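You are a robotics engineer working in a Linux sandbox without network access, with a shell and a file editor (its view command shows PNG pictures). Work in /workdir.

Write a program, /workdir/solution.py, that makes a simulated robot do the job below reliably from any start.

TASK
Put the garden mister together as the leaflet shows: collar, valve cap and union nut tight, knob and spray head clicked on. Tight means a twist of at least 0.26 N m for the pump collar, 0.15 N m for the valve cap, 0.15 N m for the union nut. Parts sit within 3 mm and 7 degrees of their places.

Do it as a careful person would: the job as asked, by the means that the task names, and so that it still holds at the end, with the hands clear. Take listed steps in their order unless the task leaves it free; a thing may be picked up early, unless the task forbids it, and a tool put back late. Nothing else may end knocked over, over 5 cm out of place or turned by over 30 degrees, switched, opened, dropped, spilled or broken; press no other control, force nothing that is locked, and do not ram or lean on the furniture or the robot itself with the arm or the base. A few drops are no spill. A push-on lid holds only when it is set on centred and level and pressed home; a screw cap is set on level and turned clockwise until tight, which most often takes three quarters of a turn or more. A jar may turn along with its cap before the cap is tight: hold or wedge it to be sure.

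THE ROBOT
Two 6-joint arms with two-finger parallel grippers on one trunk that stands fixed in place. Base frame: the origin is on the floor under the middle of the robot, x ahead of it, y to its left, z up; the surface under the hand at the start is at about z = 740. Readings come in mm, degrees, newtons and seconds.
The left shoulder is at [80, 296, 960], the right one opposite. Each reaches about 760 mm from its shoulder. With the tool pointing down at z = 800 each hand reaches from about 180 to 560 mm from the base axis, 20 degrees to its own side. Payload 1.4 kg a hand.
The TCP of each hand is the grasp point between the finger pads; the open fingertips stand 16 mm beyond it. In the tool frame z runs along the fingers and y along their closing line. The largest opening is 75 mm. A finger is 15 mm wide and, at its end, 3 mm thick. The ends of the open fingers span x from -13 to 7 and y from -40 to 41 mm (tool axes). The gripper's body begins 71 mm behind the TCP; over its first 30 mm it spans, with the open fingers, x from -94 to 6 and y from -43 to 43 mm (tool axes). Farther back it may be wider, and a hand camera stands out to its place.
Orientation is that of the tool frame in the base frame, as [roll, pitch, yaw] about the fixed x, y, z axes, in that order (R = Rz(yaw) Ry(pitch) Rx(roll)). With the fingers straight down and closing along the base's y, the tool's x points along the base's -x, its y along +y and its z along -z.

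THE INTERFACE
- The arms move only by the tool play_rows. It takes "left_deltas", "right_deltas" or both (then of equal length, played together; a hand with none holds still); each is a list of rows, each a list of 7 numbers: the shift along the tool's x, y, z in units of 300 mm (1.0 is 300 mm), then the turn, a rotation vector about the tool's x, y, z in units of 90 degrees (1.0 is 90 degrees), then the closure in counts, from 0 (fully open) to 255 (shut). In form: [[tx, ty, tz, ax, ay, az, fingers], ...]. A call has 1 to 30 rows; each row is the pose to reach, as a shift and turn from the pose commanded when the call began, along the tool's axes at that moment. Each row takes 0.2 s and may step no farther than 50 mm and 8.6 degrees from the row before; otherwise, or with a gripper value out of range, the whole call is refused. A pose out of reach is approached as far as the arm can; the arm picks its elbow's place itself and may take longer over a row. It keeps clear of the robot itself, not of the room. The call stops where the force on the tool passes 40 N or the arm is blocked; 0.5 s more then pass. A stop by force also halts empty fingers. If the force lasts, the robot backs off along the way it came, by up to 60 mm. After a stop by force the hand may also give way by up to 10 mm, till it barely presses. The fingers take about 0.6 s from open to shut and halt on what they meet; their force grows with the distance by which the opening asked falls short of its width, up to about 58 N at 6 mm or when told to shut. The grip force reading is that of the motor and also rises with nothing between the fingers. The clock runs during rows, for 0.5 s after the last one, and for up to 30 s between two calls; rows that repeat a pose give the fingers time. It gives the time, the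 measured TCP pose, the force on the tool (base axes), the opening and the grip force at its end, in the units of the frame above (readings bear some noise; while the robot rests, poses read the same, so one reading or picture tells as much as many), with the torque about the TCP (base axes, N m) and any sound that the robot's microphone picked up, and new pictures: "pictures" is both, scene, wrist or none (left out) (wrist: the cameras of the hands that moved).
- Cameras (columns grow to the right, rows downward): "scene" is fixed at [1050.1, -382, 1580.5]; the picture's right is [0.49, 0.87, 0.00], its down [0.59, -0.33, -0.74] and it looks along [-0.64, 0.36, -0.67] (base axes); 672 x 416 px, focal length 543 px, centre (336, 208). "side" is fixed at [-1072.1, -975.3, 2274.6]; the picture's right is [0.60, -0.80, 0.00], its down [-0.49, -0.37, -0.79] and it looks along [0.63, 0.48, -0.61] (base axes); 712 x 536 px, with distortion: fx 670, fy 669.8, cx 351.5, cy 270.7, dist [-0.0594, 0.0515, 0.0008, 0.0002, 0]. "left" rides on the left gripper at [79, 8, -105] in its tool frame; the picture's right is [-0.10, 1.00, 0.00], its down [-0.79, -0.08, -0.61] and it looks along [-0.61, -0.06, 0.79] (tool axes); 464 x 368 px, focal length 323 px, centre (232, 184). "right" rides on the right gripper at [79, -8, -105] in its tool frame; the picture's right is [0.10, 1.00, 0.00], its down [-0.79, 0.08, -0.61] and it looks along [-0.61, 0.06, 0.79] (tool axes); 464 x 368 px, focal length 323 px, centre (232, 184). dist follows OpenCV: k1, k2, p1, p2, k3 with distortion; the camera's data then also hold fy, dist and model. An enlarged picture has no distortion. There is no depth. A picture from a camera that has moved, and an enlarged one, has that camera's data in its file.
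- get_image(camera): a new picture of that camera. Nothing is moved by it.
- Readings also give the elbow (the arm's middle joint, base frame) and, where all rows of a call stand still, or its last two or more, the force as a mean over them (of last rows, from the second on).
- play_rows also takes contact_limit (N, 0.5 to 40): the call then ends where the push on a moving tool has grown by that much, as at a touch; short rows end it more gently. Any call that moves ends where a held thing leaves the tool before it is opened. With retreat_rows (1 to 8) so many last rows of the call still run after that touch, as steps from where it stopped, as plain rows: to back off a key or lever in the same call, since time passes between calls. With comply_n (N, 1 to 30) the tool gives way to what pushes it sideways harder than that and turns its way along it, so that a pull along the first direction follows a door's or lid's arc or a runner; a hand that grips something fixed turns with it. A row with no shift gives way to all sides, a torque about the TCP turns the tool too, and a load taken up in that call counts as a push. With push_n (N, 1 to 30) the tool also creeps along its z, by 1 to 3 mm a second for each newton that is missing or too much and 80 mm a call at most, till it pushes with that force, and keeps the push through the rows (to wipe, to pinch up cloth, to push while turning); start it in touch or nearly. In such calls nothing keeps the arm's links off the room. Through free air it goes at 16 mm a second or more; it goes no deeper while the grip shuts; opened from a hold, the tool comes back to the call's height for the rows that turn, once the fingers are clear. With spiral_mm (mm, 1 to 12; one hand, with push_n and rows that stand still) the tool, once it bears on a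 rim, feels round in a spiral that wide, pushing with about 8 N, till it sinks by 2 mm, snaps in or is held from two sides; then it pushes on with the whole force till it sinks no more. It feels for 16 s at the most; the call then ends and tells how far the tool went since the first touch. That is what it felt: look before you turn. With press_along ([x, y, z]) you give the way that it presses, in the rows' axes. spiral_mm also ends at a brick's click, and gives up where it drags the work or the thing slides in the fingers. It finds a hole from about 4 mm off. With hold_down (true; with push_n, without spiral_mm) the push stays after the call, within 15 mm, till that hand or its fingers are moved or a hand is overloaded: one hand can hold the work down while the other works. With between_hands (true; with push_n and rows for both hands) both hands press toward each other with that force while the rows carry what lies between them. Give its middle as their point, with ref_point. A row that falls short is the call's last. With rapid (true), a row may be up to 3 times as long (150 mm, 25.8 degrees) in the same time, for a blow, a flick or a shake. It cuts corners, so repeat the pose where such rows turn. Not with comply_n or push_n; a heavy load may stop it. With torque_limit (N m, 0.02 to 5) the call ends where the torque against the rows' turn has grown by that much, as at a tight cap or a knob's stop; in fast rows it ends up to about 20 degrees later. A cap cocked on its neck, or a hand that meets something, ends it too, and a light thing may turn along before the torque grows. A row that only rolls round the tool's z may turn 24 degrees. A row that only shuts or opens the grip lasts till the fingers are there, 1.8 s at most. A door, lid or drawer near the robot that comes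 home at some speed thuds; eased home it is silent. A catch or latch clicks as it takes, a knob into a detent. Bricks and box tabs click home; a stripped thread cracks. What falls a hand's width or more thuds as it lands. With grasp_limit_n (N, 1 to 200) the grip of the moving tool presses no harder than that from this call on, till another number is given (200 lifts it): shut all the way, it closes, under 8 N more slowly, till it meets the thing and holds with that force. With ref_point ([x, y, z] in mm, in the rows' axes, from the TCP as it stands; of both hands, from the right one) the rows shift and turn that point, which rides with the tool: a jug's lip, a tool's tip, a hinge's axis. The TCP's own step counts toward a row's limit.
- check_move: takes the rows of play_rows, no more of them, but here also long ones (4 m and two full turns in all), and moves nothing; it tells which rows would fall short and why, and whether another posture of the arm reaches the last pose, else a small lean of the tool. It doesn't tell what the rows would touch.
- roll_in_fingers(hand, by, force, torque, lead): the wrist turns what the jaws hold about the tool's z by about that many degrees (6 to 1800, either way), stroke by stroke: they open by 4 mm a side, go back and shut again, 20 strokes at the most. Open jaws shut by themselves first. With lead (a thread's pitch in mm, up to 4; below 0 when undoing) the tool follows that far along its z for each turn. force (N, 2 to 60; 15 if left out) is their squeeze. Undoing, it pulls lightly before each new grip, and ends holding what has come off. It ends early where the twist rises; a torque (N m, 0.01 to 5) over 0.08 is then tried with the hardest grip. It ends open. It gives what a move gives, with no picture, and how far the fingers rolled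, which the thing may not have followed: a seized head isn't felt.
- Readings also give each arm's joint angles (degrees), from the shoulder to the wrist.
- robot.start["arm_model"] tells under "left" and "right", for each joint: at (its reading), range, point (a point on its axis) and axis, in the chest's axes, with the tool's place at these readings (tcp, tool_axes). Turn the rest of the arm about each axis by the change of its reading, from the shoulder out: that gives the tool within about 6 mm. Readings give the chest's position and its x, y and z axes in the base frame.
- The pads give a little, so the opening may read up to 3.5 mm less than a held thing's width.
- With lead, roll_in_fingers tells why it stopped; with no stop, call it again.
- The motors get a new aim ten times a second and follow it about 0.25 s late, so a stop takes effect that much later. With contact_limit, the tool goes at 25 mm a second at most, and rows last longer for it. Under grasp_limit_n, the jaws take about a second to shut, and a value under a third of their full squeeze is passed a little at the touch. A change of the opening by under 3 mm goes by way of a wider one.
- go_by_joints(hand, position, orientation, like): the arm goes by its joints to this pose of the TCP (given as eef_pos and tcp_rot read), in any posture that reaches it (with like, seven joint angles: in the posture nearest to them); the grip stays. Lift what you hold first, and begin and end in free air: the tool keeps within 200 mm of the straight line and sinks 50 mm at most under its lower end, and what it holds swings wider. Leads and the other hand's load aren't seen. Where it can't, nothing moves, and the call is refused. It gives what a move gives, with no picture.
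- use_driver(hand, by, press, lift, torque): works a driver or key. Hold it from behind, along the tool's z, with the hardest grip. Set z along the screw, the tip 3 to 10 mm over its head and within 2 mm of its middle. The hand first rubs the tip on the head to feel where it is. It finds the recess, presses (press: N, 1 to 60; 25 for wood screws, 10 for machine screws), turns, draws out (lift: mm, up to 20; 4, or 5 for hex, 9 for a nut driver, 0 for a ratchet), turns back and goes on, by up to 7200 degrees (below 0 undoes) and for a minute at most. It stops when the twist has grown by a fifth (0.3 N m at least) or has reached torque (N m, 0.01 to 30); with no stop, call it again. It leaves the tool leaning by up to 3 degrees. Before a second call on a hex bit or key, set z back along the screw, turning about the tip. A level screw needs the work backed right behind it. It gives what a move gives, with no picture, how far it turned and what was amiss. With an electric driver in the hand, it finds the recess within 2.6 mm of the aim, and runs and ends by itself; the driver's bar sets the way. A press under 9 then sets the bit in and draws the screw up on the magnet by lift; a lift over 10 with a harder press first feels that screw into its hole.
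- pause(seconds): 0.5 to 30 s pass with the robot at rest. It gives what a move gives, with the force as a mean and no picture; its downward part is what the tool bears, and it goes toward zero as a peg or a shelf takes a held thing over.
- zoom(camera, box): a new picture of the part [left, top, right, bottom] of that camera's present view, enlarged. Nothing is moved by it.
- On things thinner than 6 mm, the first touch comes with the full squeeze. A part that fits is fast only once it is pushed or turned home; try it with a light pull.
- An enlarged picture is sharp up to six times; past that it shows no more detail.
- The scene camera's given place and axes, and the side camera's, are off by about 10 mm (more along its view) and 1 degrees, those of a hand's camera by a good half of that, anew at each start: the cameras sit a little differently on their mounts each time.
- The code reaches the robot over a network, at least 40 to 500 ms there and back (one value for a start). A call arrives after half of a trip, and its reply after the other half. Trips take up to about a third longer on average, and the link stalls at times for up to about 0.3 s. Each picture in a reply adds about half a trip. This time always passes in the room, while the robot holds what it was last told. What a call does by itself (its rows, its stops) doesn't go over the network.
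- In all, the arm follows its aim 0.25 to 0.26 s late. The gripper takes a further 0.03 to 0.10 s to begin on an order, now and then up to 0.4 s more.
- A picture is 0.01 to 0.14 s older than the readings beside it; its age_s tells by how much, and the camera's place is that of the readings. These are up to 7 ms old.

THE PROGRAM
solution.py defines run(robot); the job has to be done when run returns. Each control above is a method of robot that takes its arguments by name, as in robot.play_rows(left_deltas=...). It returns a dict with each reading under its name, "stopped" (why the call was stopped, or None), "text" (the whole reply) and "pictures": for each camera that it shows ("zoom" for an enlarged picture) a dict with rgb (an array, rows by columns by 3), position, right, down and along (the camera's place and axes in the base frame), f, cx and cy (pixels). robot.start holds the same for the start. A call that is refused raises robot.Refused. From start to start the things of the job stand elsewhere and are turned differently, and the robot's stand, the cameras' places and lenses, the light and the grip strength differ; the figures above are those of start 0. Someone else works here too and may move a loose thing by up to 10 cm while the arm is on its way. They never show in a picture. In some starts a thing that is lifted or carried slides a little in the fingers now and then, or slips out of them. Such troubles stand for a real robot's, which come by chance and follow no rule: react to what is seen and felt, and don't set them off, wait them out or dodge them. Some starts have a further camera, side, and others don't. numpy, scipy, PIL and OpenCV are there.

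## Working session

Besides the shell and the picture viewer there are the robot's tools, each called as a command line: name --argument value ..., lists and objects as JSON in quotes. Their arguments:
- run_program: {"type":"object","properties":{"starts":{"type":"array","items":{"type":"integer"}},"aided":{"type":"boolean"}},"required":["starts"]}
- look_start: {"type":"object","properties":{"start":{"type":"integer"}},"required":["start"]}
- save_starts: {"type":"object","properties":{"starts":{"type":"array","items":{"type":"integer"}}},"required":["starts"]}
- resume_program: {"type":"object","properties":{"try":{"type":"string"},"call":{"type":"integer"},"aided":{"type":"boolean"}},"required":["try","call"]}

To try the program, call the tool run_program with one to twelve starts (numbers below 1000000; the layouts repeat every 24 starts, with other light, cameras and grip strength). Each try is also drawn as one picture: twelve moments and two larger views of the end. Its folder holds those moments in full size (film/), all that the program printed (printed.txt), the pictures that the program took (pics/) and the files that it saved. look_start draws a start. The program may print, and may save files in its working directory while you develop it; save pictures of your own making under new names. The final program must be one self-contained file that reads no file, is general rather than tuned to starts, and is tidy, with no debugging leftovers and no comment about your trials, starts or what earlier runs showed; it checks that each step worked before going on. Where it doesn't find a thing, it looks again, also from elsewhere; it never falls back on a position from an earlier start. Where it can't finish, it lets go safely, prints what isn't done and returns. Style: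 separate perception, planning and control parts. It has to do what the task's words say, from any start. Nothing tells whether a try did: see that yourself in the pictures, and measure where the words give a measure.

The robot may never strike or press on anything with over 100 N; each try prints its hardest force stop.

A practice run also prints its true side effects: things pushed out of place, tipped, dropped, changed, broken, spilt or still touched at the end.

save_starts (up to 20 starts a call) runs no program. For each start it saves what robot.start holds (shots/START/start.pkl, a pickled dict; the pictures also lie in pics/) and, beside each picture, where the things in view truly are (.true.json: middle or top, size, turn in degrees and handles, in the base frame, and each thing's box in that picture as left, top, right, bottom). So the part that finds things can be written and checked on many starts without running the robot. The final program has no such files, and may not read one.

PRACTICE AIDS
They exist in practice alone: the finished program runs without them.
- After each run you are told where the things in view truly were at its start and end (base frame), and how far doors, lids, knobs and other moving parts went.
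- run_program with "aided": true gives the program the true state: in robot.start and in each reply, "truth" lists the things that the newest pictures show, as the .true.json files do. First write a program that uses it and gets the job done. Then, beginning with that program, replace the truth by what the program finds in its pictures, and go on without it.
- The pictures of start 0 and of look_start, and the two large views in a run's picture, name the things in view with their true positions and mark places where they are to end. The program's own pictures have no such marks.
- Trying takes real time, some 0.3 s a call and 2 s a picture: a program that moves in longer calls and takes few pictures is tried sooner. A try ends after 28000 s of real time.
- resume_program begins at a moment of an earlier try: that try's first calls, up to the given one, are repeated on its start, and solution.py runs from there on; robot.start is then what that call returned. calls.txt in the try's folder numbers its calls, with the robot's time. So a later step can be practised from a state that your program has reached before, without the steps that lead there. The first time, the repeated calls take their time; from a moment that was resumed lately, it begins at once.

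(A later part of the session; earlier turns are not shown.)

```bash
cd /workdir; cat dev/h.py; cat dev/x7.py
```

```text
# ---------------- dev harness ----------------
import pickle, sys, time, os, io, traceback
np.set_printoptions(suppress=True, linewidth=200, precision=1)
G = globals(); LOG = open('log.txt', 'w'); OV = []
def log(*a):
    print(f'[{D.n}]', *a, file=LOG, flush=True)
class D: step = None; n = 0; robot = None; truth = {}; fit = None; pics = 0
class Spy:
    def __init__(s, r): s.r = r; s.start = r.start; s.Refused = r.Refused
    def __getattr__(s, name):
        f = getattr(s.r, name)
        def g(**k):
            D.n += 1; r = f(**k)
            for t in r.get('truth') or []:
                o = D.truth.get(t['name']); D.truth[t['name']] = t
                if o and 'tray' not in t['name'] and 'centre' in t and np.linalg.norm(np.subtract(o['centre'], t['centre'])) > 5 and not (D.step and t['name'].endswith(D.step.kind.name) and any(D.fit.mover.loads.values())):
                    log('MOVED', t['name'], o['centre'], '->', t['centre'], 'tilt', t.get('tilt'))
            extra = [l for l in r['text'].split('\n') if not any(l.startswith(p) for p in ('left_', 'right_', 'clock', 'chest', 'pics', 'truth'))]
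            if name == 'play_rows' and (r['stopped'] or any(w in r['text'] for w in ('reach', 'sound', 'heard', 'body', 'click', 'thud', 'crack'))): log('  !!', r['stopped'], [l[:150] for l in extra if 'allow a turn' not in l and 'stopped in' not in l])
            return r
        return g
def _names():
    out = {id(k): ('kind', i) for i, k in enumerate(KINDS)}; out.update({id(k): ('step', i) for i, k in enumerate(STEPS)})
    out.update({id(v): ('g', n) for n, v in G.items() if isinstance(v, type) and v.__module__ == Scene.__module__}); return out
class Pk(pickle.Pickler):
    def persistent_id(s, o):
        if o is D.robot: return ('robot', 0)
        return s.names.get(id(o))
class Up(pickle.Unpickler):
    def persistent_load(s, p): return D.robot if p[0] == 'robot' else KINDS[p[1]] if p[0] == 'kind' else STEPS[p[1]] if p[0] == 'step' else G[p[1]]
def checkpoint(tag, *extra):
    b = io.BytesIO(); p = Pk(b); p.names = _names(); p.dump((D.n, D.fit, extra)); open(f'ck_{tag}.pkl', 'wb').write(b.getvalue()); log('checkpoint', tag)
def restore(path):
    D.n, D.fit, extra = Up(open(path, 'rb')).load(); return extra
def tru(kind):
    t = [t for n, t in D.truth.items() if n.endswith(kind.name)]
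    return t and (t[0]['centre'], t[0]['foot_top_z'], t[0]['yaw'], t[0]['tilt']) or ()
def overlay(view, bodies, text):
    im = (255 * (np.clip(view.image, 0, 255) / 255.) ** 0.7).astype(np.uint8)
    for b, scr, col in bodies:
        for u in view.project(visible_outline(view, b, scr, 5)[0]): cv2.circle(im, tuple(int(x) for x in np.round(u)), 1, col, -1)
    im = np.ascontiguousarray(im[::-1, ::-1]); cv2.putText(im, text, (2, 16), 0, .55, (0, 0, 0), 3); cv2.putText(im, text, (2, 16), 0, .55, (255, 255, 0), 1)
    os.makedirs('ov', exist_ok=True); D.pics += 1; cv2.imwrite(f'ov/{D.n:04d}_{D.pics % 10}.jpg', im[..., ::-1])
def _wrap(cls, name):
    def deco(f):
        old = getattr(cls, name); setattr(cls, name, lambda *a, **k: f(old, *a, **k))
    return deco
_sight = sight; LAST = []
def sight(view, body, prior, screens=()):
    s = _sight(view, body, prior, screens); LAST.append((view, body, screens, s)); del LAST[:-4]; return s
def draw_last(n, text):
    L = LAST[-n:]
    if not L: return
    q = ' '.join(f'{s.quality:.2f}/{s.share:.1f}' if s else 'none' for *_, s in L)
    overlay(L[0][0], [(Body(b.pieces, s.pose if s else b.pose), scr, c) for (v, b, scr, s), c in zip(L, ((0, 255, 0), (255, 0, 255)))], f'{D.n} {text} {q}'); return q
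@_wrap(Observer, 'inspect')
def _(old, s, hand, kind, T, prior):
    LAST.clear(); r = old(s, hand, kind, T, prior); log('inspect', hand, kind.name, T[:3, 3], draw_last(1, kind.name), twist_between(T, r.pose)[:3] if r else 'REJECT'); return r
@_wrap(Alignment, 'take_in')
def _(old, s, label, view, mister, tool):
    r = old(s, label, view, mister, tool); k = np.tile([1, 1, 1, 1 / DEG, 1 / DEG, 1 / DEG], 3); x = s.state * k
    log(' align', str(label)[:5], view.hand, draw_last(2, str(label)[:5]), x[:6], x[6:12], x[12:]); return r
def peek(*kinds): D.robot.get_image(camera='scene'); log('truth', *[(k.name, tru(k)) for k in kinds])
def feel(hand, tag=''):
    r = D.fit.link.reply; log('  feel', tag, 'F', np.array(r[hand + '_force']), 'M', np.round(r[hand + '_wrist_torque'], 2).tolist(), 'w', r[hand + '_width'], 'g', r[hand + '_grasp_force'])
@_wrap(Insertion, 'sink')
def _(old, s, height):
    d = s.alignment.doubt(s.link.tool(s.hand)); r = old(s, height); feel(s.hand, f'sink {height:.0f} short {r:.1f} doubt {d:.2f}'); return r
@_wrap(Insertion, 'watch')
def _(old, s, gate):
    d = s.alignment and s.alignment.doubt(s.link.tool(s.hand)); old(s, gate); log('WATCH', s.kind.name, s.lookers, d and round(d, 2))
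@_wrap(Link, 'twist')
def _(old, s, hand, centre):
    r = old(s, hand, centre); log(f'   twist {r:.2f} yaw {bearing(s.tool(hand)[:3, 1]) / DEG:.0f} F', s.force(hand), s.pushes[hand]); return r
def begin(robot, ck=None):
    D.robot = Spy(robot)
    for t in robot.start.get('truth') or []: D.truth[t['name']] = t
    if ck:
        extra = restore(ck); L = D.fit.link; L.reply = robot.start
        if not hasattr(L, 'pushes'): L.aims = {x: L.joints(x) for x in HANDS}; L.pushes = {x: np.zeros(3) for x in HANDS}
        return extra
    D.fit = Job(D.robot); return ()
def guarded(f):
    def run(robot):
        try: f(robot)
        except Exception: log(traceback.format_exc()); print(traceback.format_exc()[-100:])
    return run
@_wrap(Link, 'grip')
def _(old, s, hand, opening, **k):
    r = old(s, hand, opening, **k)
    if k: log('  grip', hand, r, k, s.reply[hand + '_grasp_force'], s.force(hand))
    return r
@_wrap(Observer, 'find_on_mister')
def _(old, s, hand, step, up):
    LAST.clear(); r = old(s, hand, step, up); q = draw_last(1, 'seat'); t = tru(step.kind)
    log('SEAT', step.kind.name, q, None if r is None else (r[:3, 3] - step.place()[:3, 3]), 'true', t and round(t[1][0] - 740 - step.seat, 1), t and t[3], '' if r is None or not step.kind.marks or not t else (round(bearing(r[:3, 0]) / DEG), t[2] - tru(TANK)[2])); return r
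@_wrap(Screwer, 'turn')
def _(old, s, th, stroke):
    n = len(th.twists); r = old(s, th, stroke); log(' turned', round(r / DEG), 'to go', round(th.to_go / DEG), np.round(th.twists[n:], 2).tolist(), f'idle {np.percentile(th.idle, 70):.2f}', 'pin', s.link.force(other(stroke.hand))); return r
@_wrap(Link, 'press')
def _(old, s, hand, force):
    r = old(s, hand, force)
    if force > 6: log('  press', hand, force, r, s.force(hand), s.tool(hand)[:3, 3])
    return r
_pg = plan_taking
def plan_taking(scene, step, choosy):
    g = _pg(scene, step, choosy); log('=====', step.kind.name, g and (g.hand, round(np.arccos(-g.tool[2,2]) / DEG), round(np.arcsin(g.tool[2,1]) / DEG), round(float(g.score), 1), g.final)); return g
@_wrap(Observer, 'check_load')
def _(old, s, hand):
    LAST.clear(); g = s.mover.loads[hand].grip; r = old(s, hand); d = r.grip @ invert(g)
    log(' load', r.kind.name, draw_last(2, 'load'), apply(d, PINCH) - PINCH, rotation_vector(d[:3, :3]) / DEG, 'w', s.link.opening(hand), 'true', tru(r.kind)); return r
_init = Trouble.__init__
def _ti(s, *a): _init(s, *a); log('TROUBLE', *a, D.step and tru(D.step.kind))
Trouble.__init__ = _ti
@_wrap(Job, 'complete')
def _(old, s, step):
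    D.step = step; t = time.time(); old(s, step); log('DONE', step.kind.name, f'{time.time() - t:.0f}s', 'clock', s.link.reply.get('clock'), 'tank', tru(TANK)[::2], (peek(step.kind, TANK) or '') if step.clicks else ''); checkpoint(step.kind.name.split()[-1])
@_wrap(Job, '__init__')
def _(old, s, robot):
    for t in robot.start.get('truth') or []: D.truth[t['name']] = t
    D.robot = robot if isinstance(robot, Spy) else Spy(robot); old(s, D.robot); D.fit = s
@_wrap(Observer, 'survey')
def _(old, s):
    old(s); log('missing', [k.name for k in KINDS if k not in s.scene.loose], 'tank', tru(TANK)[::2]); checkpoint('survey')
run = guarded(run)
# no screwing: picks, relays, insertions and clicks only
def _noscrew(s, step): return D.fit.hand
Screwer.screw = _noscrew
@_wrap(Job, 'finish')
def _(old, s, step):
    s.check_seat(step); s.done.append(step)
```

```bash
cd /workdir; cat src/p_job.py src/m_skills.py
```

```text
# ======================================================================================
# The job
# ======================================================================================

ATTEMPTS = 7


def sits_well(step, seat, above_seat):
    """Whether a pose on the mister is the right one. It cannot be too low, so that is put down to the picture."""
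    off = twist_between(step.place(above_seat), seat)
    return off[2] < 2.5 and np.hypot(*off[:2]) < 3.5 and np.linalg.norm(off[3:]) < 6 * DEG


class Job:
    """Works through the leaflet. What comes next follows from where the part is: lost, loose, held or on the mister."""

    def __init__(self, robot):
        self.scene = Scene()
        self.link = Link(robot, self.scene)
        self.mover = Mover(self.link, self.scene)
        self.observer = Observer(self.link, self.scene, self.mover)
        self.fitter, self.screwer = Fitter(self.observer), Screwer(self.observer)
        self.done = []
        self.hand = HANDS[0]  # the one that was last at work
        self.takings = 0      # how often the present part has been taken

    def find(self, step):
        """Looks for a lost part. One that was lost over its port may have dropped into its place."""
        scene, port = self.scene, apply(self.scene.tank, [step.port, 0, 0])
        over_port = scene.lost_at is not None and np.linalg.norm((scene.lost_at - port)[:2]) < 25
        if over_port and next(self.observer.seats(self.hand, step, step.set_on), None) is not None:
            scene.fitted[step.kind] = step.place(step.set_on)
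        elif self.observer.search([step.kind], scene.lost_at, fallen=True):
            raise Trouble(f"the {step.kind.name} is nowhere to be seen")

    def take(self, step):
        plan = plan_taking(self.scene, step, choosy=not self.takings)
        if not plan or self.takings > 8:
            raise Trouble(f"there is no way to bring the {step.kind.name} to the mister")
        self.hand = plan.hand
        if isinstance(plan, Raking):
            self.fitter.rake(step.kind, plan)
        else:
            self.fitter.pick(step, plan)
        self.takings += 1

    def deliver(self, step):
        planner, load = CarryPlanner(self.scene, step), self.observer.check_load(self.hand)
        goal = planner.placing(self.hand, load) if load.final else None
        if goal is None:
            self.put_down(planner)
        elif self.fitter.fit(step, self.hand, goal[:3, :3]):
            self.done.append(step)

    def put_down(self, planner):
        goal = planner.putting_down(self.hand, self.mover.loads[self.hand])
        if goal is None:
            raise Trouble(f"there is no place to put the {planner.kind.name} down")
        self.fitter.put_down(self.hand, goal)

    def check_seat(self, step):
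        """Looks at a part on the mister. If it has come off, or sits badly and can be taken again, it counts as loose."""
        scene, kind, seat = self.scene, step.kind, None
        above_seat = scene.fitted[kind][2, 3] - step.seat
        for seat in self.observer.seats(self.hand, step, above_seat):
            if sits_well(step, seat, above_seat):
                return
        if step.twist and above_seat < step.rest - 0.5:
            if seat is not None and seat[2, 3] > step.seat + above_seat + 2.5:
                scene.fitted[kind] = step.place(min(seat[2, 3] - step.seat, step.rest - 1))
                raise Trouble(f"the {kind.name} has not gone down its thread")
        elif self.takings < 3 and (seat is not None or not self.observer.search([kind], scene.tank[:3, 3], fallen=True)):
            del scene.fitted[kind]
            if seat is not None:
                scene.place(kind, scene.tank @ seat)
            raise Trouble(f"the {kind.name} does not sit in its place")

    def finish(self, step):
        self.check_seat(step)
        if step.twist:
            self.hand = self.screwer.screw(step)
            self.check_seat(step)
        self.done.append(step)

    def advance(self, step):
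        if self.mover.loads[self.hand]:
            self.deliver(step)
        elif step.kind in self.scene.fitted:
            self.finish(step)
        elif step.kind in self.scene.loose:
            self.take(step)
        else:
            self.find(step)

    def recover(self):
        """Notices a part that has left the fingers, and looks for the tank if that may be to blame."""
        hand, load = self.hand, self.mover.loads[self.hand]
        if load:
            self.link.stay(hand, 4)
            if not self.mover.grips(hand, load.width):
                self.scene.lose(load.kind, np.append(apply(self.link.tool(hand) @ load.grip, load.kind.centre)[:2], TABLE_Z))
                self.mover.let_go(hand, load.width + 9)
        if load or self.scene.fitted.keys() - {step.kind for step in self.done}:
            self.observer.find_tank()

    def complete(self, step):
        self.takings, self.scene.lost_at = 0, None
        for attempt in range(ATTEMPTS):
            try:
                if attempt:
                    self.recover()
                while step not in self.done:
                    self.advance(step)
                return
            except Trouble as trouble:
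                print(f"Trouble: {trouble}.")
        raise Trouble(f"the {step.kind.name} could not be fitted")

    def stand_down(self, step):
        """Puts down what is still held and takes both arms away."""
        if self.mover.loads[self.hand]:
            self.put_down(CarryPlanner(self.scene, step))
        for hand in (self.hand, other(self.hand)):
            self.mover.park(hand)


def run(robot):
    job, step = Job(robot), STEPS[0]
    try:
        job.observer.survey()
        for step in STEPS:
            job.complete(step)
    except (Trouble, robot.Refused) as trouble:
        print(f"Giving up: {trouble}.")
    try:
        job.stand_down(step)
    except (Trouble, robot.Refused) as trouble:
        print(f"The arms could not be cleared away: {trouble}.")
    left = [step.kind.name for step in STEPS if step not in job.done]
    print(f"Not done: {', '.join(left)}." if left else "The mister is put together.")


# ======================================================================================
# Control: taking a part and fitting it
# ======================================================================================

RAKING_FORCE = 2.5
NUDGES = [np.zeros(3)] * 3 + list(1.1 * heading(np.arange(6) * 2 * np.pi / 3 + np.arange(6) // 3 * np.pi / 3))


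class Skill:
    def __init__(self, observer):
        self.observer, self.link, self.scene, self.mover = observer, observer.link, observer.scene, observer.mover


class Insertion(Skill):
    """Lowers a held part into its place. Its own hand's camera and the free hand's watch it from two sides."""

    def __init__(self, observer, step, hand, rot):
        super().__init__(observer)
        self.step, self.kind, self.hand, self.rot = step, step.kind, hand, rot
        self.lookers, self.alignment, self.clicks = [hand], None, self.link.clicks
        self.top = stack_top(self.scene, step)

    @property
    def clicked(self):
        return self.step.clicks and self.link.clicks > self.clicks

    @property
    def part(self):
        return self.alignment.part(self.link.tool(self.hand))

    @property
    def doubt(self):
        return self.alignment.doubt(self.link.tool(self.hand))

    def above(self, height):
        """The part's pose with its foot at that height over the port."""
        return pose(apply(self.scene.tank, [self.step.port, 0, height]), self.rot)

    def watch(self, gate):
        """Brings the free hand's camera to where it sees the part meet a gate, across the last camera's view."""
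        link, scene, kind, helper, load = self.link, self.scene, self.kind, other(self.hand), self.mover.loads[self.hand]
        tools = [self.above(height) @ invert(load.grip) for height in (gate + 8, self.top + 25, self.step.seat)]
        held = kind.body(self.above(gate + 8))
        features = [apply(scene.tank, scene.top_ring(self.step.port, gate + 1)),
                    apply(held.pose, kind.cloud[kind.cloud[:, 2] < 12][::3])]
        features += [apply(held.pose, kind.cloud[kind.cloud[:, 0] > 20])] if kind.marks else []
        other_arm = np.concatenate([self.mover.cloud(self.hand, q)
                                    for q in scene.arms[self.hand].joints(np.array(tools + [backed(tools[2])]))])
        last = self.lookers[0]
        eye = ((tools[0] if last == self.hand else link.tool(last)) @ scene.arms[last].mount)[:3, 3]
        joints = plan_viewpoint(Room(scene, (), other_arm), helper, self.above(gate)[:3, 3], features,
                                [scene.mister(), held, hand_body(self.hand, load.width, tools[0])], eye)
        if joints is not None:
            link.set_opening(helper, 3)
            self.mover.travel(helper, joints)
            self.lookers = [helper, self.hand]

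    def look(self, alignment, height=None):
        """Looks at where the part's foot meets the mister, at about that height, or else at the whole of both.

        Returns how well each camera saw the two.
        """
        link, scene, kind, found = self.link, self.scene, self.kind, []
        for hand in self.lookers:
            tool = link.tool(self.hand)
            if height is None:
                points = np.concatenate([apply(scene.tank, TANK.cloud[TANK.cloud[:, 2] > TANK_TOP + 1]),
                                         apply(alignment.part(tool), kind.cloud)])
            else:
                ring = np.append(alignment.spot[:2], height - 5) + max(kind.radius, 12) * heading(np.arange(8) * np.pi / 4)
                points = np.concatenate([ring, ring - 16 * UP, apply(alignment.part(tool), kind.cloud[kind.cloud[:, 2] < 28])])
            view = link.closeup(hand, apply(alignment.seen_by(hand), points), 6)
            found.append(alignment.take_in(height, view, scene.mister(), tool) if view else [0, 0])
        return np.array(found)

    def require(self, found):
        if not found.any(0).all():
            raise Trouble(f"the {self.kind.name} and the tank do not show as expected")

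    def first_look(self):
        """A part that is not round may have turned as it was gripped, so several turns are tried."""
        grip, spot = self.observer.check_load(self.hand).grip, self.above(self.step.gates[0])[:3, 3]
        guesses = [Alignment(self.hand, spot, self.kind, grip @ pose(rot=about(2, spin * DEG)))
                   for spin in ((0, -7, 7, -14, 14) if self.kind.marks else (0,))]
        found, self.alignment = max(((self.look(guess), guess) for guess in guesses), key=lambda f: f[0][:, 1].sum())
        self.require(found)

    def hover(self, gate, nudge):
        """Brings the part over a gate, as the cameras see it, and the higher the less sure they are."""
        link, hand = self.link, self.hand
        goal = shifted(self.above(gate + np.clip(3 + 2.5 * self.doubt, 5, 14)), nudge)
        for _ in range(4):
            link.reach(hand, self.alignment.tool_for(goal), step=8)
            self.require(self.look(self.alignment, goal[2, 3]))
            shift, turn = distance(self.part, goal)
            if shift < 1.2 and turn < 1.5 * DEG:
                break
        link.reach(hand, self.alignment.tool_for(goal), tolerance=0.7)

    def sink(self, height):
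        """Lowers the part's foot to a height. Returns by how much it falls short."""
        link, hand, way = self.link, self.hand, self.part[2, 3] - TABLE_Z - height
        link.slide(hand, shifted(link.aim(hand), -way * UP), step=3 if way < 20 else 5, contact_limit=9)
        if link.crowded:
            raise Trouble("the watching arm is in the way")
        return self.part[2, 3] - TABLE_Z - height + 0.3 * max(link.force(hand)[2] - 1.5, 0)

    def enter(self, gate, height):
        """Takes the foot through a gate. A second viewpoint helps where the first leaves doubt or has misled."""
        for attempt, nudge in enumerate(NUDGES):
            self.hover(gate, nudge)
            if attempt == 2 or attempt < 2 and self.doubt > 0.9:
                self.watch(gate)
                self.alignment.loosen(0.05, 1, 0)
                self.look(self.alignment)
                self.hover(gate, nudge)
            if self.sink(height) < 3 or self.clicked:
                return
            self.link.slide(self.hand, self.alignment.tool_for(self.above(gate + 6)), step=5)
            self.alignment.loosen(0.05, 0.05, 0.6)
        raise Trouble(f"the {self.kind.name} does not go in")

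    def run(self):
        step, link, hand = self.step, self.link, self.hand
        self.mover.travel(hand, self.scene.arms[hand].joints(self.above(self.top + 25) @ invert(self.mover.loads[hand].grip)))
        self.watch(step.gates[0])
        self.first_look()
        if self.top > step.gates[0] + 1:
            link.reach(hand, self.alignment.tool_for(self.above(self.top + 8)), step=8, corrections=0)
        end = step.seat + step.rest + step.drop - 1
        for gate in step.gates:
            self.enter(gate, max(gate - 5, end))
        if step.gates[-1] - 5 > end and not self.clicked:
            self.sink(end)
        for force in (8, 14, 20) if step.clicks else ():
            if not self.clicked:
                link.press(hand, force)


class Fitter(Skill):
    """Each skill ends with the hands in free air, also when it gives up."""

    def approach(self, kind, hand, hold):
        """Brings the tool to a pose given in a loose part's axes, with a last look on the way. Returns the part's pose."""
        link, T = self.link, self.scene.loose[kind].pose
        self.mover.travel(hand, self.scene.arms[hand].joints(backed(T @ hold)))
        try:
            T = self.observer.locate(hand, kind, T)
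            link.reach(hand, backed(T @ hold, 25), corrections=0)
            if not self.observer.inspect(hand, kind, T, resting_prior(kind, T, 1.4)):
                link.reach(hand, backed(T @ hold), corrections=0)
                T = self.observer.locate(hand, kind, T)
                link.reach(hand, backed(T @ hold, 25), corrections=0)
            link.reach(hand, backed(T @ hold, 4), step=7)
        except Trouble:
            link.slide(hand, backed(T @ hold))
            raise
        link.slide(hand, T @ hold, step=2)
        return T

    def pick(self, step, taking):
        link, scene, kind, hand = self.link, self.scene, step.kind, taking.hand
        link.set_opening(hand, taking.opening)
        T = self.approach(kind, hand, taking.tool)
        link.grip(hand, 0, grasp_limit_n=step.squeeze)
        if not self.mover.grips(hand, taking.width):
            self.mover.let_go(hand, taking.opening)
            self.mover.withdraw(hand)
            raise Trouble(f"the fingers did not close on the {kind.name}")
        grip = invert(link.tool(hand)) @ T
        grip[1, 3] -= apply(grip @ taking.tool, PINCH)[1]
        self.mover.loads[hand] = Load(kind, grip, taking.width, taking.final)
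        del scene.loose[kind]
        if not self.mover.lift(hand, lifting_height(scene, step, T)):
            raise Trouble(f"the {kind.name} did not come up")
        scene.solve()

    def rake(self, kind, raking):
        link, scene, hand, T = self.link, self.scene, raking.hand, self.scene.loose[kind].pose
        link.set_opening(hand, 0)
        T = self.approach(kind, hand, invert(T) @ shifted(T @ raking.tool, 12 * UP))
        tool = T @ raking.tool
        link.slide(hand, tool, step=4)
        link.stay(hand, 4, push=-RAKING_FORCE * UP)
        link.slide(hand, shifted(tool, raking.pull), step=4)
        self.mover.lift(hand, 20)
        self.mover.withdraw(hand)
        scene.lose(kind, T[:3, 3] + raking.pull)

    def put_down(self, hand, T):
        """Lets the held part go at T. Unless it stands there, it has to be looked for anew."""
        link, scene, load = self.link, self.scene, self.mover.loads[hand]
        self.mover.travel(hand, scene.arms[hand].joints(shifted(T, 30 * UP) @ invert(load.grip)))
        tool = T @ invert(self.observer.check_load(hand).grip)
        link.reach(hand, shifted(tool, 6 * UP), step=8)
        link.slide(hand, shifted(link.aim(hand), -9 * UP), step=2, contact_limit=6)
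        self.mover.let_go(hand, load.width + 12)
        self.mover.withdraw(hand)
        scene.lose(load.kind, T[:3, 3])
        if stands(T):
            scene.place(load.kind, pose(T[:3, 3] * [1, 1, 0] + scene.floor(T[:3, 3]) * UP, T[:3, :3]))
            self.observer.locate(hand, load.kind, scene.loose[load.kind].pose)
            scene.solve()

    def fit(self, step, hand, rot):
        """Sets the held part in its place and lets it go. Returns whether it was heard to click."""
        load, insertion = self.mover.loads[hand], Insertion(self.observer, step, hand, rot)
        try:
            insertion.run()
        except Trouble:
            self.mover.lift(hand, max(TABLE_Z + insertion.top + 25 - (self.link.tool(hand) @ load.grip)[2, 3], 0))
            raise
        self.mover.let_go(hand, load.width + 9)
        self.mover.withdraw(hand)
        self.scene.fitted[step.kind] = step.place(step.set_on)
        return insertion.clicked
```

```bash
cd /workdir; cat src/l_look.py src/k_control.py
```

```text
# ======================================================================================
# Control: moving about and looking for things
# ======================================================================================

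# Stances (azimuth, reach, height, turn) from which the two hand cameras cover the table between them.
SURVEY = ((30, 200, 960, -30), (30, 260, 1000, -55), (15, 380, 960, -30), (0, 440, 1000, -30), (0, 320, 960, -55),
          (0, 380, 960, 80), (15, 440, 1000, 0))
FURTHER_VIEWS = ((-15, 440, 960, -55), (45, 320, 1000, -80), (0, 200, 1000, 30), (0, 440, 1000, 0), (-30, 330, 1000, -20),
                 (0, 210, 950, -60), (35, 330, 960, 20))


class Mover:
    """Takes the arms from place to place along planned routes."""

    def __init__(self, link, scene):
        self.link, self.scene = link, scene
        self.loads = dict.fromkeys(HANDS)

    def cloud(self, hand, joints=None):
        """Points all over an arm and what it holds."""
        arm, load, joints = self.scene.arms[hand], self.loads[hand], self.link.joints(hand) if joints is None else joints
        held = [apply(arm.tool(joints) @ load.grip, load.kind.cloud[::4])] if load else []
        return np.concatenate([arm_cloud(arm, joints, self.link.opening(hand))] + held)

    def room(self, hand, without=()):
        return Room(self.scene, without, self.cloud(other(hand)))

    def travel(self, hand, goal):
        """Goes to joint angles; the other arm makes way if it has to."""
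        if abs(goal - self.link.joints(hand)).max() < 0.7 * DEG:
            return
        load = self.loads[hand] and load_corners(self.loads[hand].kind, self.loads[hand].grip)
        solids = Solids(hand, max(self.link.opening(hand), self.link.wanted_opening(hand)), load)
        if not (self.loads[other(hand)] or self.link.pushes[other(hand)].any()) and np.any(goal != parked(hand)):
            way = np.linspace(self.link.joints(hand), goal, 8)
            if (self.room(hand).clearance(solids, way) < Room(self.scene).clearance(solids, way)).any():
                self.park(other(hand))
        start = self.link.joints(hand)
        route = plan_route(self.room(hand), solids, start, goal, load is not None)
        if not self.link.swing({hand: route}):
            if self.link.crowded:
                self.turn_back(hand, np.array([start, *route]))
            raise Trouble(f"the {hand} arm was stopped on its way")
        self.link.aims[hand] = self.link.joints(hand)

    def turn_back(self, hand, stops):
        """Returns from somewhere on a route to its start."""
        away = np.linalg.norm(stops - self.link.joints(hand), axis=1)
        leg = (away[:-1] + away[1:] - np.linalg.norm(np.diff(stops, axis=0), axis=1)).argmin()
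        self.link.swing({hand: stops[leg::-1]})

    def park(self, hand):
        self.travel(hand, parked(hand))

    def grips(self, hand, width):
        """Whether the shut fingers have something of that width between them."""
        return max(width - 5, 1.5) < self.link.opening(hand) < width + 3

    def let_go(self, hand, opening):
        self.link.let_up(hand)
        self.link.grip(hand, min(opening, FULL_OPENING))
        self.loads[hand] = None

    def withdraw(self, hand):
        self.link.slide(hand, backed(self.link.aim(hand)))

    def lift(self, hand, height):
        self.link.let_up(hand)
        return self.link.slide(hand, shifted(self.link.aim(hand), height * UP), step=10)


class Observer:
    """Looks for the parts and keeps the scene up to date."""

    def __init__(self, link, scene, mover):
        self.link, self.scene, self.mover = link, scene, mover

    def survey(self):
        link, scene, finders = self.link, self.scene, []
        for place in SURVEY:
            if not link.swing({hand: [scene.arms[hand].joints(stance(hand, *place))] for hand in HANDS}):
                raise Trouble("an arm was stopped while looking around")
            for hand in HANDS:
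                picture = link.view(hand).picture
                if place is SURVEY[0]:
                    views = [View(p, hand, None, link.given_mount[hand]) for p in (picture, link.first_pictures[hand])]
                    scene.arms[hand].mount = fit_mount(views, link.opening(hand))
                    link.set_opening(hand, 3)
                finders.append(Finder(link.as_view(hand, picture)))
        hints = [hint for finder in finders for hint in hints_in(finder, KINDS)]
        calibrate(scene, finders, hints)
        missing = self.confirm(unexplained(hints, Body([(LEAFLET, pose())], scene.leaflet)), KINDS)
        for kind in missing:
            scene.forget(kind)
        scene.solve()
        self.search(missing)
        if TUBE in scene.loose:
            scene.socket_tray = min(scene.trays, key=lambda T: distance(T, scene.loose[TUBE].pose)[0])

    def inspect(self, hand, kind, T, prior):
        """A good sighting of a part near T in an enlarged picture, or None."""
        points = kind.cloud[kind.cloud[:, 2] > TANK_TOP + 1] if kind is TANK else kind.cloud
        view = self.link.closeup(hand, apply(T, points), 4 + 2 * np.sqrt(prior[0, 0]))
        screens = [k.body(U) for k, U in self.scene.poses().items() if k is not kind and (k is TANK or k in self.scene.fitted)]
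        seen = view and sight(view, Body(self.scene.mister().pieces, T) if kind is TANK and self.scene.fitted else kind.body(T),
                              prior, [] if kind is TANK else screens)
        return seen if convincing(seen, kind) else None

    def locate(self, hand, kind, T):
        """The pose of a loose part that should be at T, as this hand's camera has it. If it is not there, it counts as lost."""
        for doubt in (3.5, 9):
            prior = resting_prior(kind, T, doubt)
            if seen := self.inspect(hand, kind, T, prior):
                found = fuse(T, prior, [seen])[0]
                if distance(T, found)[0] < 9:
                    self.scene.note(kind, seen)
                return levelled(found, T, kind.centre) if stands(T) else found
        self.scene.lose(kind, T[:3, 3])
        raise Trouble(f"the {kind.name} is not where it was")

    def check_load(self, hand):
        """Measures how a held part lies in the fingers, in which it may have slid."""
        load, tool = self.mover.loads[hand], self.link.tool(hand)
        T, found = tool @ load.grip, []
        view = self.link.closeup(hand, apply(T, load.kind.cloud), 10)
        lever = carry(apply(tool, PINCH), T[:3, 3]) @ np.kron(np.eye(2), tool[:3, :3])
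        for doubts, handicap in ((GRIP_DOUBT, 0), (SLIDE_DOUBT, 0.08)):
            prior = lever @ np.diag(np.square(doubts)) @ lever.T
            seen = view and sight(view, load.kind.body(T), prior)
            if convincing(seen, load.kind):
                found.append((seen.quality - handicap, fuse(T, prior, [seen])[0]))
        load.grip = invert(tool) @ max(found, key=lambda f: f[0], default=(0, T))[1]
        return load

    def face(self, hand, port):
        """Brings a free hand's camera to where it sees the top of a port. Returns whether there is such a place."""
        ring = apply(self.scene.tank, self.scene.top_ring(port))
        if not self.mover.loads[other(hand)]:
            self.mover.park(other(hand))
        joints = plan_viewpoint(self.mover.room(hand), hand, ring.mean(0), [ring], [self.scene.mister()])
        if joints is not None:
            self.link.set_opening(hand, 3)
            self.mover.travel(hand, joints)
        return joints is not None

    def find_tank(self):
        for hand in HANDS:
            if not self.mover.loads[hand] and self.face(hand, NECK) and self.follow_tank(hand) is not None:
                return
        self.search([TANK], self.scene.tank[:3, 3])

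    def follow_tank(self, hand):
        """Finds the mister, ever farther from its last place. Returns its pose as this hand's camera has it, or None."""
        close = spread(4, 0.4 * DEG, 1.5, 3 * DEG)
        for prior in (close, spread(8, 0.4 * DEG, 1.5, 10 * DEG), spread(35, 0.4 * DEG, 1.5, 5 * DEG)):
            seen = self.inspect(hand, TANK, self.scene.tank, prior)
            T = seen and fuse(self.scene.tank, prior, [seen])[0]
            if seen and prior is not close:
                seen = self.inspect(hand, TANK, T, close)
                T = seen and fuse(T, close, [seen])[0]
            if seen:
                self.scene.place(TANK, pose([*apply(T, 135 * UP)[:2], TABLE_Z], T[:3, :3]))
                return T
        return None

    def find_on_mister(self, hand, step, above_seat):
        """The pose on the tank of a part that should be about so far above its seat, or None if it does not show there."""
        tank = self.follow_tank(hand)
        if tank is None:
            return None
        kind, T, prior = step.kind, tank @ step.place(above_seat), spread(0.9, 0.7 * DEG, 3, 6 * DEG if step.kind.marks else 1e-3)
        rest = Body(self.scene.mister(without=kind).pieces, tank)
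        points = apply(T, kind.cloud)
        view = self.link.closeup(hand, points[points[:, 2] > TABLE_Z + TANK_TOP + 10], 8)
        seen = view and sight(view, kind.body(T), prior, [rest])
        return invert(tank) @ fuse(T, prior, [seen])[0] if seen and seen.quality > (0.3 if kind is SPRING else 0.39) else None

    def seats(self, hand, step, above_seat):
        """Yields the poses in which a part shows on the mister: to a hand from where it is, then from new places."""
        for looker, from_here in ((hand, True), (other(hand), False), (hand, False)):
            if from_here or self.face(looker, step.port):
                seat = self.find_on_mister(looker, step, above_seat)
                if seat is not None:
                    yield seat

    def examine(self, hint):
        """The best sighting in a close look at a hint. A tank or a lying part may also be the other way round."""
        kind, found = hint.kind, []
        for turn in (0, np.pi) if kind is TANK or abs(hint.pose[2, 2]) < 0.95 else (0,):
            T = turned(hint.pose, turn * UP, hint.middle)
            prior = picture_prior(hint.view, kind, T, 1 * DEG) if stands(T) else resting_prior(kind, T, 4)
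            found.append(self.inspect(hint.view.hand, kind, T, prior))
        return max((seen for seen in found if seen and seen.share > 0.55), key=lambda seen: seen.quality, default=None)

    def confirm(self, hints, kinds):
        """Takes a close look at the likeliest hints and places the parts that bear it. Returns the other kinds."""
        scene, tries = self.scene, dict.fromkeys(kinds, 0)
        for kind, T in scene.poses().items():
            hints = hints if kind in kinds else left_open(hints, kind, T)
        while hints := [hint for hint in hints if tries.get(hint.kind, 9) < 4 and hint.score > 0.33]:
            best = likeliest(hints, 15)
            kind, rivals = best.kind, [hint for hint in hints if hint.rivals(best)]
            self.mover.travel(best.view.hand, best.view.joints)
            seen = max(filter(None, map(self.examine, rivals)), key=lambda seen: seen.quality, default=None)
            hints = [hint for hint in hints if hint not in rivals]
            tries[kind] += 1
            if seen:
                shift, turn = distance(scene.loose[kind].pose, seen.pose) if kind in scene.loose else (np.inf, 0)
                if shift > 20 or kind.marks and turn > 20 * DEG:
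                    scene.forget(kind)
                    scene.place(kind, seen.pose)
                scene.note(kind, seen)
                hints = left_open(hints, kind, scene.loose[kind].pose)
                del tries[kind]
        return list(tries)

    def search(self, kinds, near=None, fallen=False):
        """Looks for parts from one stance after another, first from those that face a place where they may be.

        Returns the kinds that are still missing.
        """
        link, scene = self.link, self.scene
        stances = [(hand, scene.arms[hand].joints(stance(hand, *place))) for place in FURTHER_VIEWS + SURVEY for hand in HANDS]
        if near is not None:
            def off_view(hand, joints):
                local = apply(invert(scene.camera(hand, joints)), near)
                return np.linalg.norm(unit(local) - [0, -0.3, 0.95]) + np.linalg.norm(local) / 600
            stances = sorted(stances + [(hand, link.joints(hand)) for hand in HANDS], key=lambda s: off_view(*s))
        for hand, joints in stances:
            if kinds and not self.mover.loads[hand]:
                link.set_opening(hand, 3)
                self.mover.travel(hand, joints)
                hints = hints_in(Finder(link.view(hand)), kinds, scene.tank if fallen else None)
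                kinds = self.confirm(unexplained(hints, Body([(LEAFLET, pose())], scene.leaflet)), kinds)
        scene.solve()
        return kinds


# ======================================================================================
# Control: the link to the robot
# ======================================================================================


def read_pose(reply, hand):
    return pose(reply[f"{hand}_eef_pos"], Rotation.from_euler("xyz", reply[f"{hand}_tcp_rot"], degrees=True).as_matrix())


def eased(count):
    """Fractions of a way that start and end gently."""
    t = np.arange(1, count + 1) / count
    return 0.5 * t + 0.5 * t * t * (3 - 2 * t)


class Link:
    """Moves the arms in true poses and hands back pictures as views.

    `aims` are the joint angles at which the arms would come to rest in free air, and `pushes` the forces that the
    commands add to them by way of the joints' softness.
    """

    def __init__(self, robot, scene):
        self.robot, self.scene, self.arms, self.reply = robot, scene, scene.arms, robot.start
        self.closure = dict.fromkeys(HANDS, 0.0)
        self.first_pictures = {hand: self.reply["pictures"][hand] for hand in HANDS}
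        self.given_mount = {h: invert(read_pose(self.reply, h)) @ camera_pose(self.first_pictures[h]) for h in HANDS}
        self.aims = {hand: self.joints(hand) for hand in HANDS}
        self.pushes = {hand: np.zeros(3) for hand in HANDS}
        self.clicks = 0

    def joints(self, hand):
        return inverse(hand, read_pose(self.reply, hand))

    def tool(self, hand):
        return self.arms[hand].tool(self.joints(hand))

    def aim(self, hand):
        return self.arms[hand].tool(self.aims[hand])

    def opening(self, hand):
        return self.reply[f"{hand}_width"]

    def force(self, hand):
        return np.array(self.reply[f"{hand}_force"])

    def twist(self, hand, centre):
        """The torque with which the hand turns something clockwise about the vertical through a point."""
        return self.reply[f"{hand}_wrist_torque"][2] + np.cross(self.tool(hand)[:3, 3] - centre, self.force(hand))[2] / 1000

    @property
    def crowded(self):
        """Whether the last move ended because the robot found the arms too near each other."""
        return "other arm" in self.reply["text"]

    def play(self, paths, new_pushes=None, **options):
        """Plays joint paths of equal length and goes over to new pushes on the way; both are given by hand.

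        Returns whether they ran to their end.
        """
        tracks = {}
        for hand, path in paths.items():
            pushes = np.linspace(self.pushes[hand], (new_pushes or self.pushes).get(hand), max(len(path), 2))
            tracks[hand] = np.hstack([np.vstack([self.aims[hand], path]), np.vstack([pushes, pushes[-1]])[:len(path) + 1]])
        while True:
            commands = {hand: forward(hand, bent(hand, track[:, :6], track[:, 6:])) for hand, track in tracks.items()}
            steps = np.concatenate([twist_between(poses[:-1], poses[1:]) for poses in commands.values()])
            if (np.linalg.norm(steps.reshape(-1, 2, 3), axis=-1) < [45, 8 * DEG]).all():
                break
            tracks = {hand: np.insert(t, range(1, len(t)), (t[:-1] + t[1:]) / 2, 0) for hand, t in tracks.items()}
        for first in range(0, len(steps) // len(paths), 30):
            rows = {}
            for hand, poses in commands.items():
                moves = invert(poses[first]) @ poses[first + 1:first + 31]
                rows[f"{hand}_deltas"] = np.column_stack([moves[:, :3, 3] / 300, rotation_vector(moves[:, :3, :3]) / (90 * DEG),
                                                          np.full(len(moves), self.closure[hand])]).tolist()
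            self.reply = self.robot.play_rows(**rows, pictures="none", **options)
            self.clicks += bool(re.search("heard:.*(snap|click)", self.reply["text"]))
            self.scene.arm_margin += 8 * self.crowded
            cut_short = self.reply["stopped"] or "out of reach" in self.reply["text"]
            for hand, track in tracks.items():
                self.aims[hand], self.pushes[hand] = (self.joints(hand), np.zeros(3)) if cut_short else np.split(
                    track[:first + 31][-1], [6])
            if cut_short:
                return False
        return True

    def relax(self, hand):
        """Takes the arm to be at rest where it is."""
        self.aims[hand], self.pushes[hand] = self.joints(hand), np.zeros(3)

    def stay(self, hand, rows=2, push=None, **options):
        return self.play({hand: np.tile(self.aims[hand], (rows, 1))}, None if push is None else {hand: push}, **options)

    def let_up(self, hand):
        """Takes the strain off an arm, if there is any, and leaves it where it is."""
        shift, turn = distance(self.tool(hand), self.aim(hand))
        if self.pushes[hand].any() or shift > 2.5 or turn > 1.5 * DEG:
            self.play({hand: np.linspace(self.aims[hand], self.joints(hand), 5)[1:]}, {hand: np.zeros(3)})

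    def push_for(self, hand, force):
        """The push that should make a tool in touch bear straight down with that force, going by what it feels now."""
        return self.pushes[hand] + 0.5 * (self.force(hand) - force * UP)

    def press(self, hand, force):
        """Bears straight down on what the tool touches. Returns whether the tool found a hold."""
        for push in range(5):
            if not self.stay(hand, 3 if push else 5, push=self.push_for(hand, force) if push else -force * UP):
                return False
            if distance(self.tool(hand), self.aim(hand))[0] > 12:
                self.let_up(hand)
                return False
            if np.linalg.norm(self.force(hand) - force * UP) < 3:
                break
        return True

    def swing(self, routes, **options):
        """Goes by the joints through the stops of each hand's route."""
        paths = {}
        for hand, stops in routes.items():
            stops = np.array([self.aims[hand], *stops])
            fine = np.concatenate([np.linspace(a, b, 20) for a, b in zip(stops[:-1], stops[1:])])
            poses = forward(hand, fine)
            steps = twist_between(poses[:-1], poses[1:])
            effort = np.maximum(np.linalg.norm(steps[:, :3], axis=1) / 30, np.linalg.norm(steps[:, 3:], axis=1) / (5.5 * DEG))
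            paths[hand] = fine, np.append(0, np.cumsum(np.maximum(effort, abs(np.diff(fine, axis=0)).max(1) / (6 * DEG))))
        fractions = np.append(eased(int(max(effort[-1] for _, effort in paths.values())) + 2), 1)
        return self.play({hand: np.column_stack([np.interp(fractions * effort[-1], effort, column) for column in fine.T])
                          for hand, (fine, effort) in paths.items()}, **options)

    def slide(self, hand, goal, step=15.0, **options):
        """Goes to a pose in a straight line, by about `step` mm a row."""
        shift, turn = distance(self.aim(hand), goal)
        count = int(max(shift / step, turn / (4 * DEG))) + 1
        return self.play({hand: self.arms[hand].joints(blend(self.aim(hand), goal, np.append(eased(count), 1)))}, **options)

    def circle(self, hand, centre, angle, sink=0.0, new_pushes=None, **options):
        """Turns the tool about the vertical through a point. A hand that only gets a new push holds still."""
        start, fractions = self.aim(hand), np.append(eased(int(abs(angle) / (6 * DEG)) + 1), 1)
        poses = np.array([shifted(turned(start, t * angle * UP, centre), -t * sink * UP) for t in fractions])
        paths = {h: np.tile(self.aims[h], (len(poses), 1)) for h in new_pushes or ()}
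        return self.play({**paths, hand: self.arms[hand].joints(poses)}, new_pushes, **options)

    def reach(self, hand, goal, step=15.0, tolerance=0.9, corrections=3):
        """Slides to a pose in free air and takes up what the soft joints fall short of it."""
        for correction in range(corrections + 1):
            shift, turn = distance(self.tool(hand), goal)
            if shift + 60 * turn < tolerance:
                break
            if correction:
                self.aims[hand] = self.joints(hand)
            if not self.slide(hand, goal, step):
                raise Trouble(f"the {hand} arm was stopped")

    def set_opening(self, hand, opening):
        """The opening for the rows that follow."""
        self.closure[hand] = float(255 * (1 - np.clip(opening / FULL_OPENING, 0, 1)))

    def wanted_opening(self, hand):
        return FULL_OPENING * (1 - self.closure[hand] / 255)

    def grip(self, hand, opening, **options):
        self.set_opening(hand, opening)
        self.stay(hand, **options)
        return self.opening(hand)

    def as_view(self, hand, picture):
        arm = self.arms[hand]
        joints = inverse(hand, camera_pose(picture) @ invert(self.given_mount[hand]))
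        hands = [hand_body(h, self.opening(h), arm.tool(joints) if h == hand else self.tool(h)) for h in HANDS]
        return View(picture, hand, joints, arm.tool(joints) @ arm.mount, hands)

    def view(self, hand):
        return self.as_view(hand, self.robot.get_image(camera=hand)["pictures"][hand])

    def closeup(self, hand, points, margin):
        """An enlarged view of some points and `margin` mm around them, or None if they are out of sight."""
        lens = self.first_pictures[hand]
        local = apply(invert(self.tool(hand) @ self.arms[hand].mount), points)
        pixels = [lens["cx"], lens["cy"]] + lens["f"] * local[:, :2] / np.maximum(local[:, 2:], 1)
        pad = margin * lens["f"] / max(local[:, 2].min(), 50)
        low, high = np.maximum(pixels.min(0) - pad, 0), np.minimum(pixels.max(0) + pad, PICTURE_SIZE)
        if (high - low < 8).any():
            return None
        size = PICTURE_SIZE * np.clip(((high - low) / PICTURE_SIZE).max(), 1 / 5.9, 0.99)
        corner = np.clip((low + high - size) / 2, 0, PICTURE_SIZE - size)
        reply = self.robot.zoom(camera=hand, box=np.append(corner, corner + size).tolist())
        return self.as_view(hand, reply["pictures"]["zoom"])
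```

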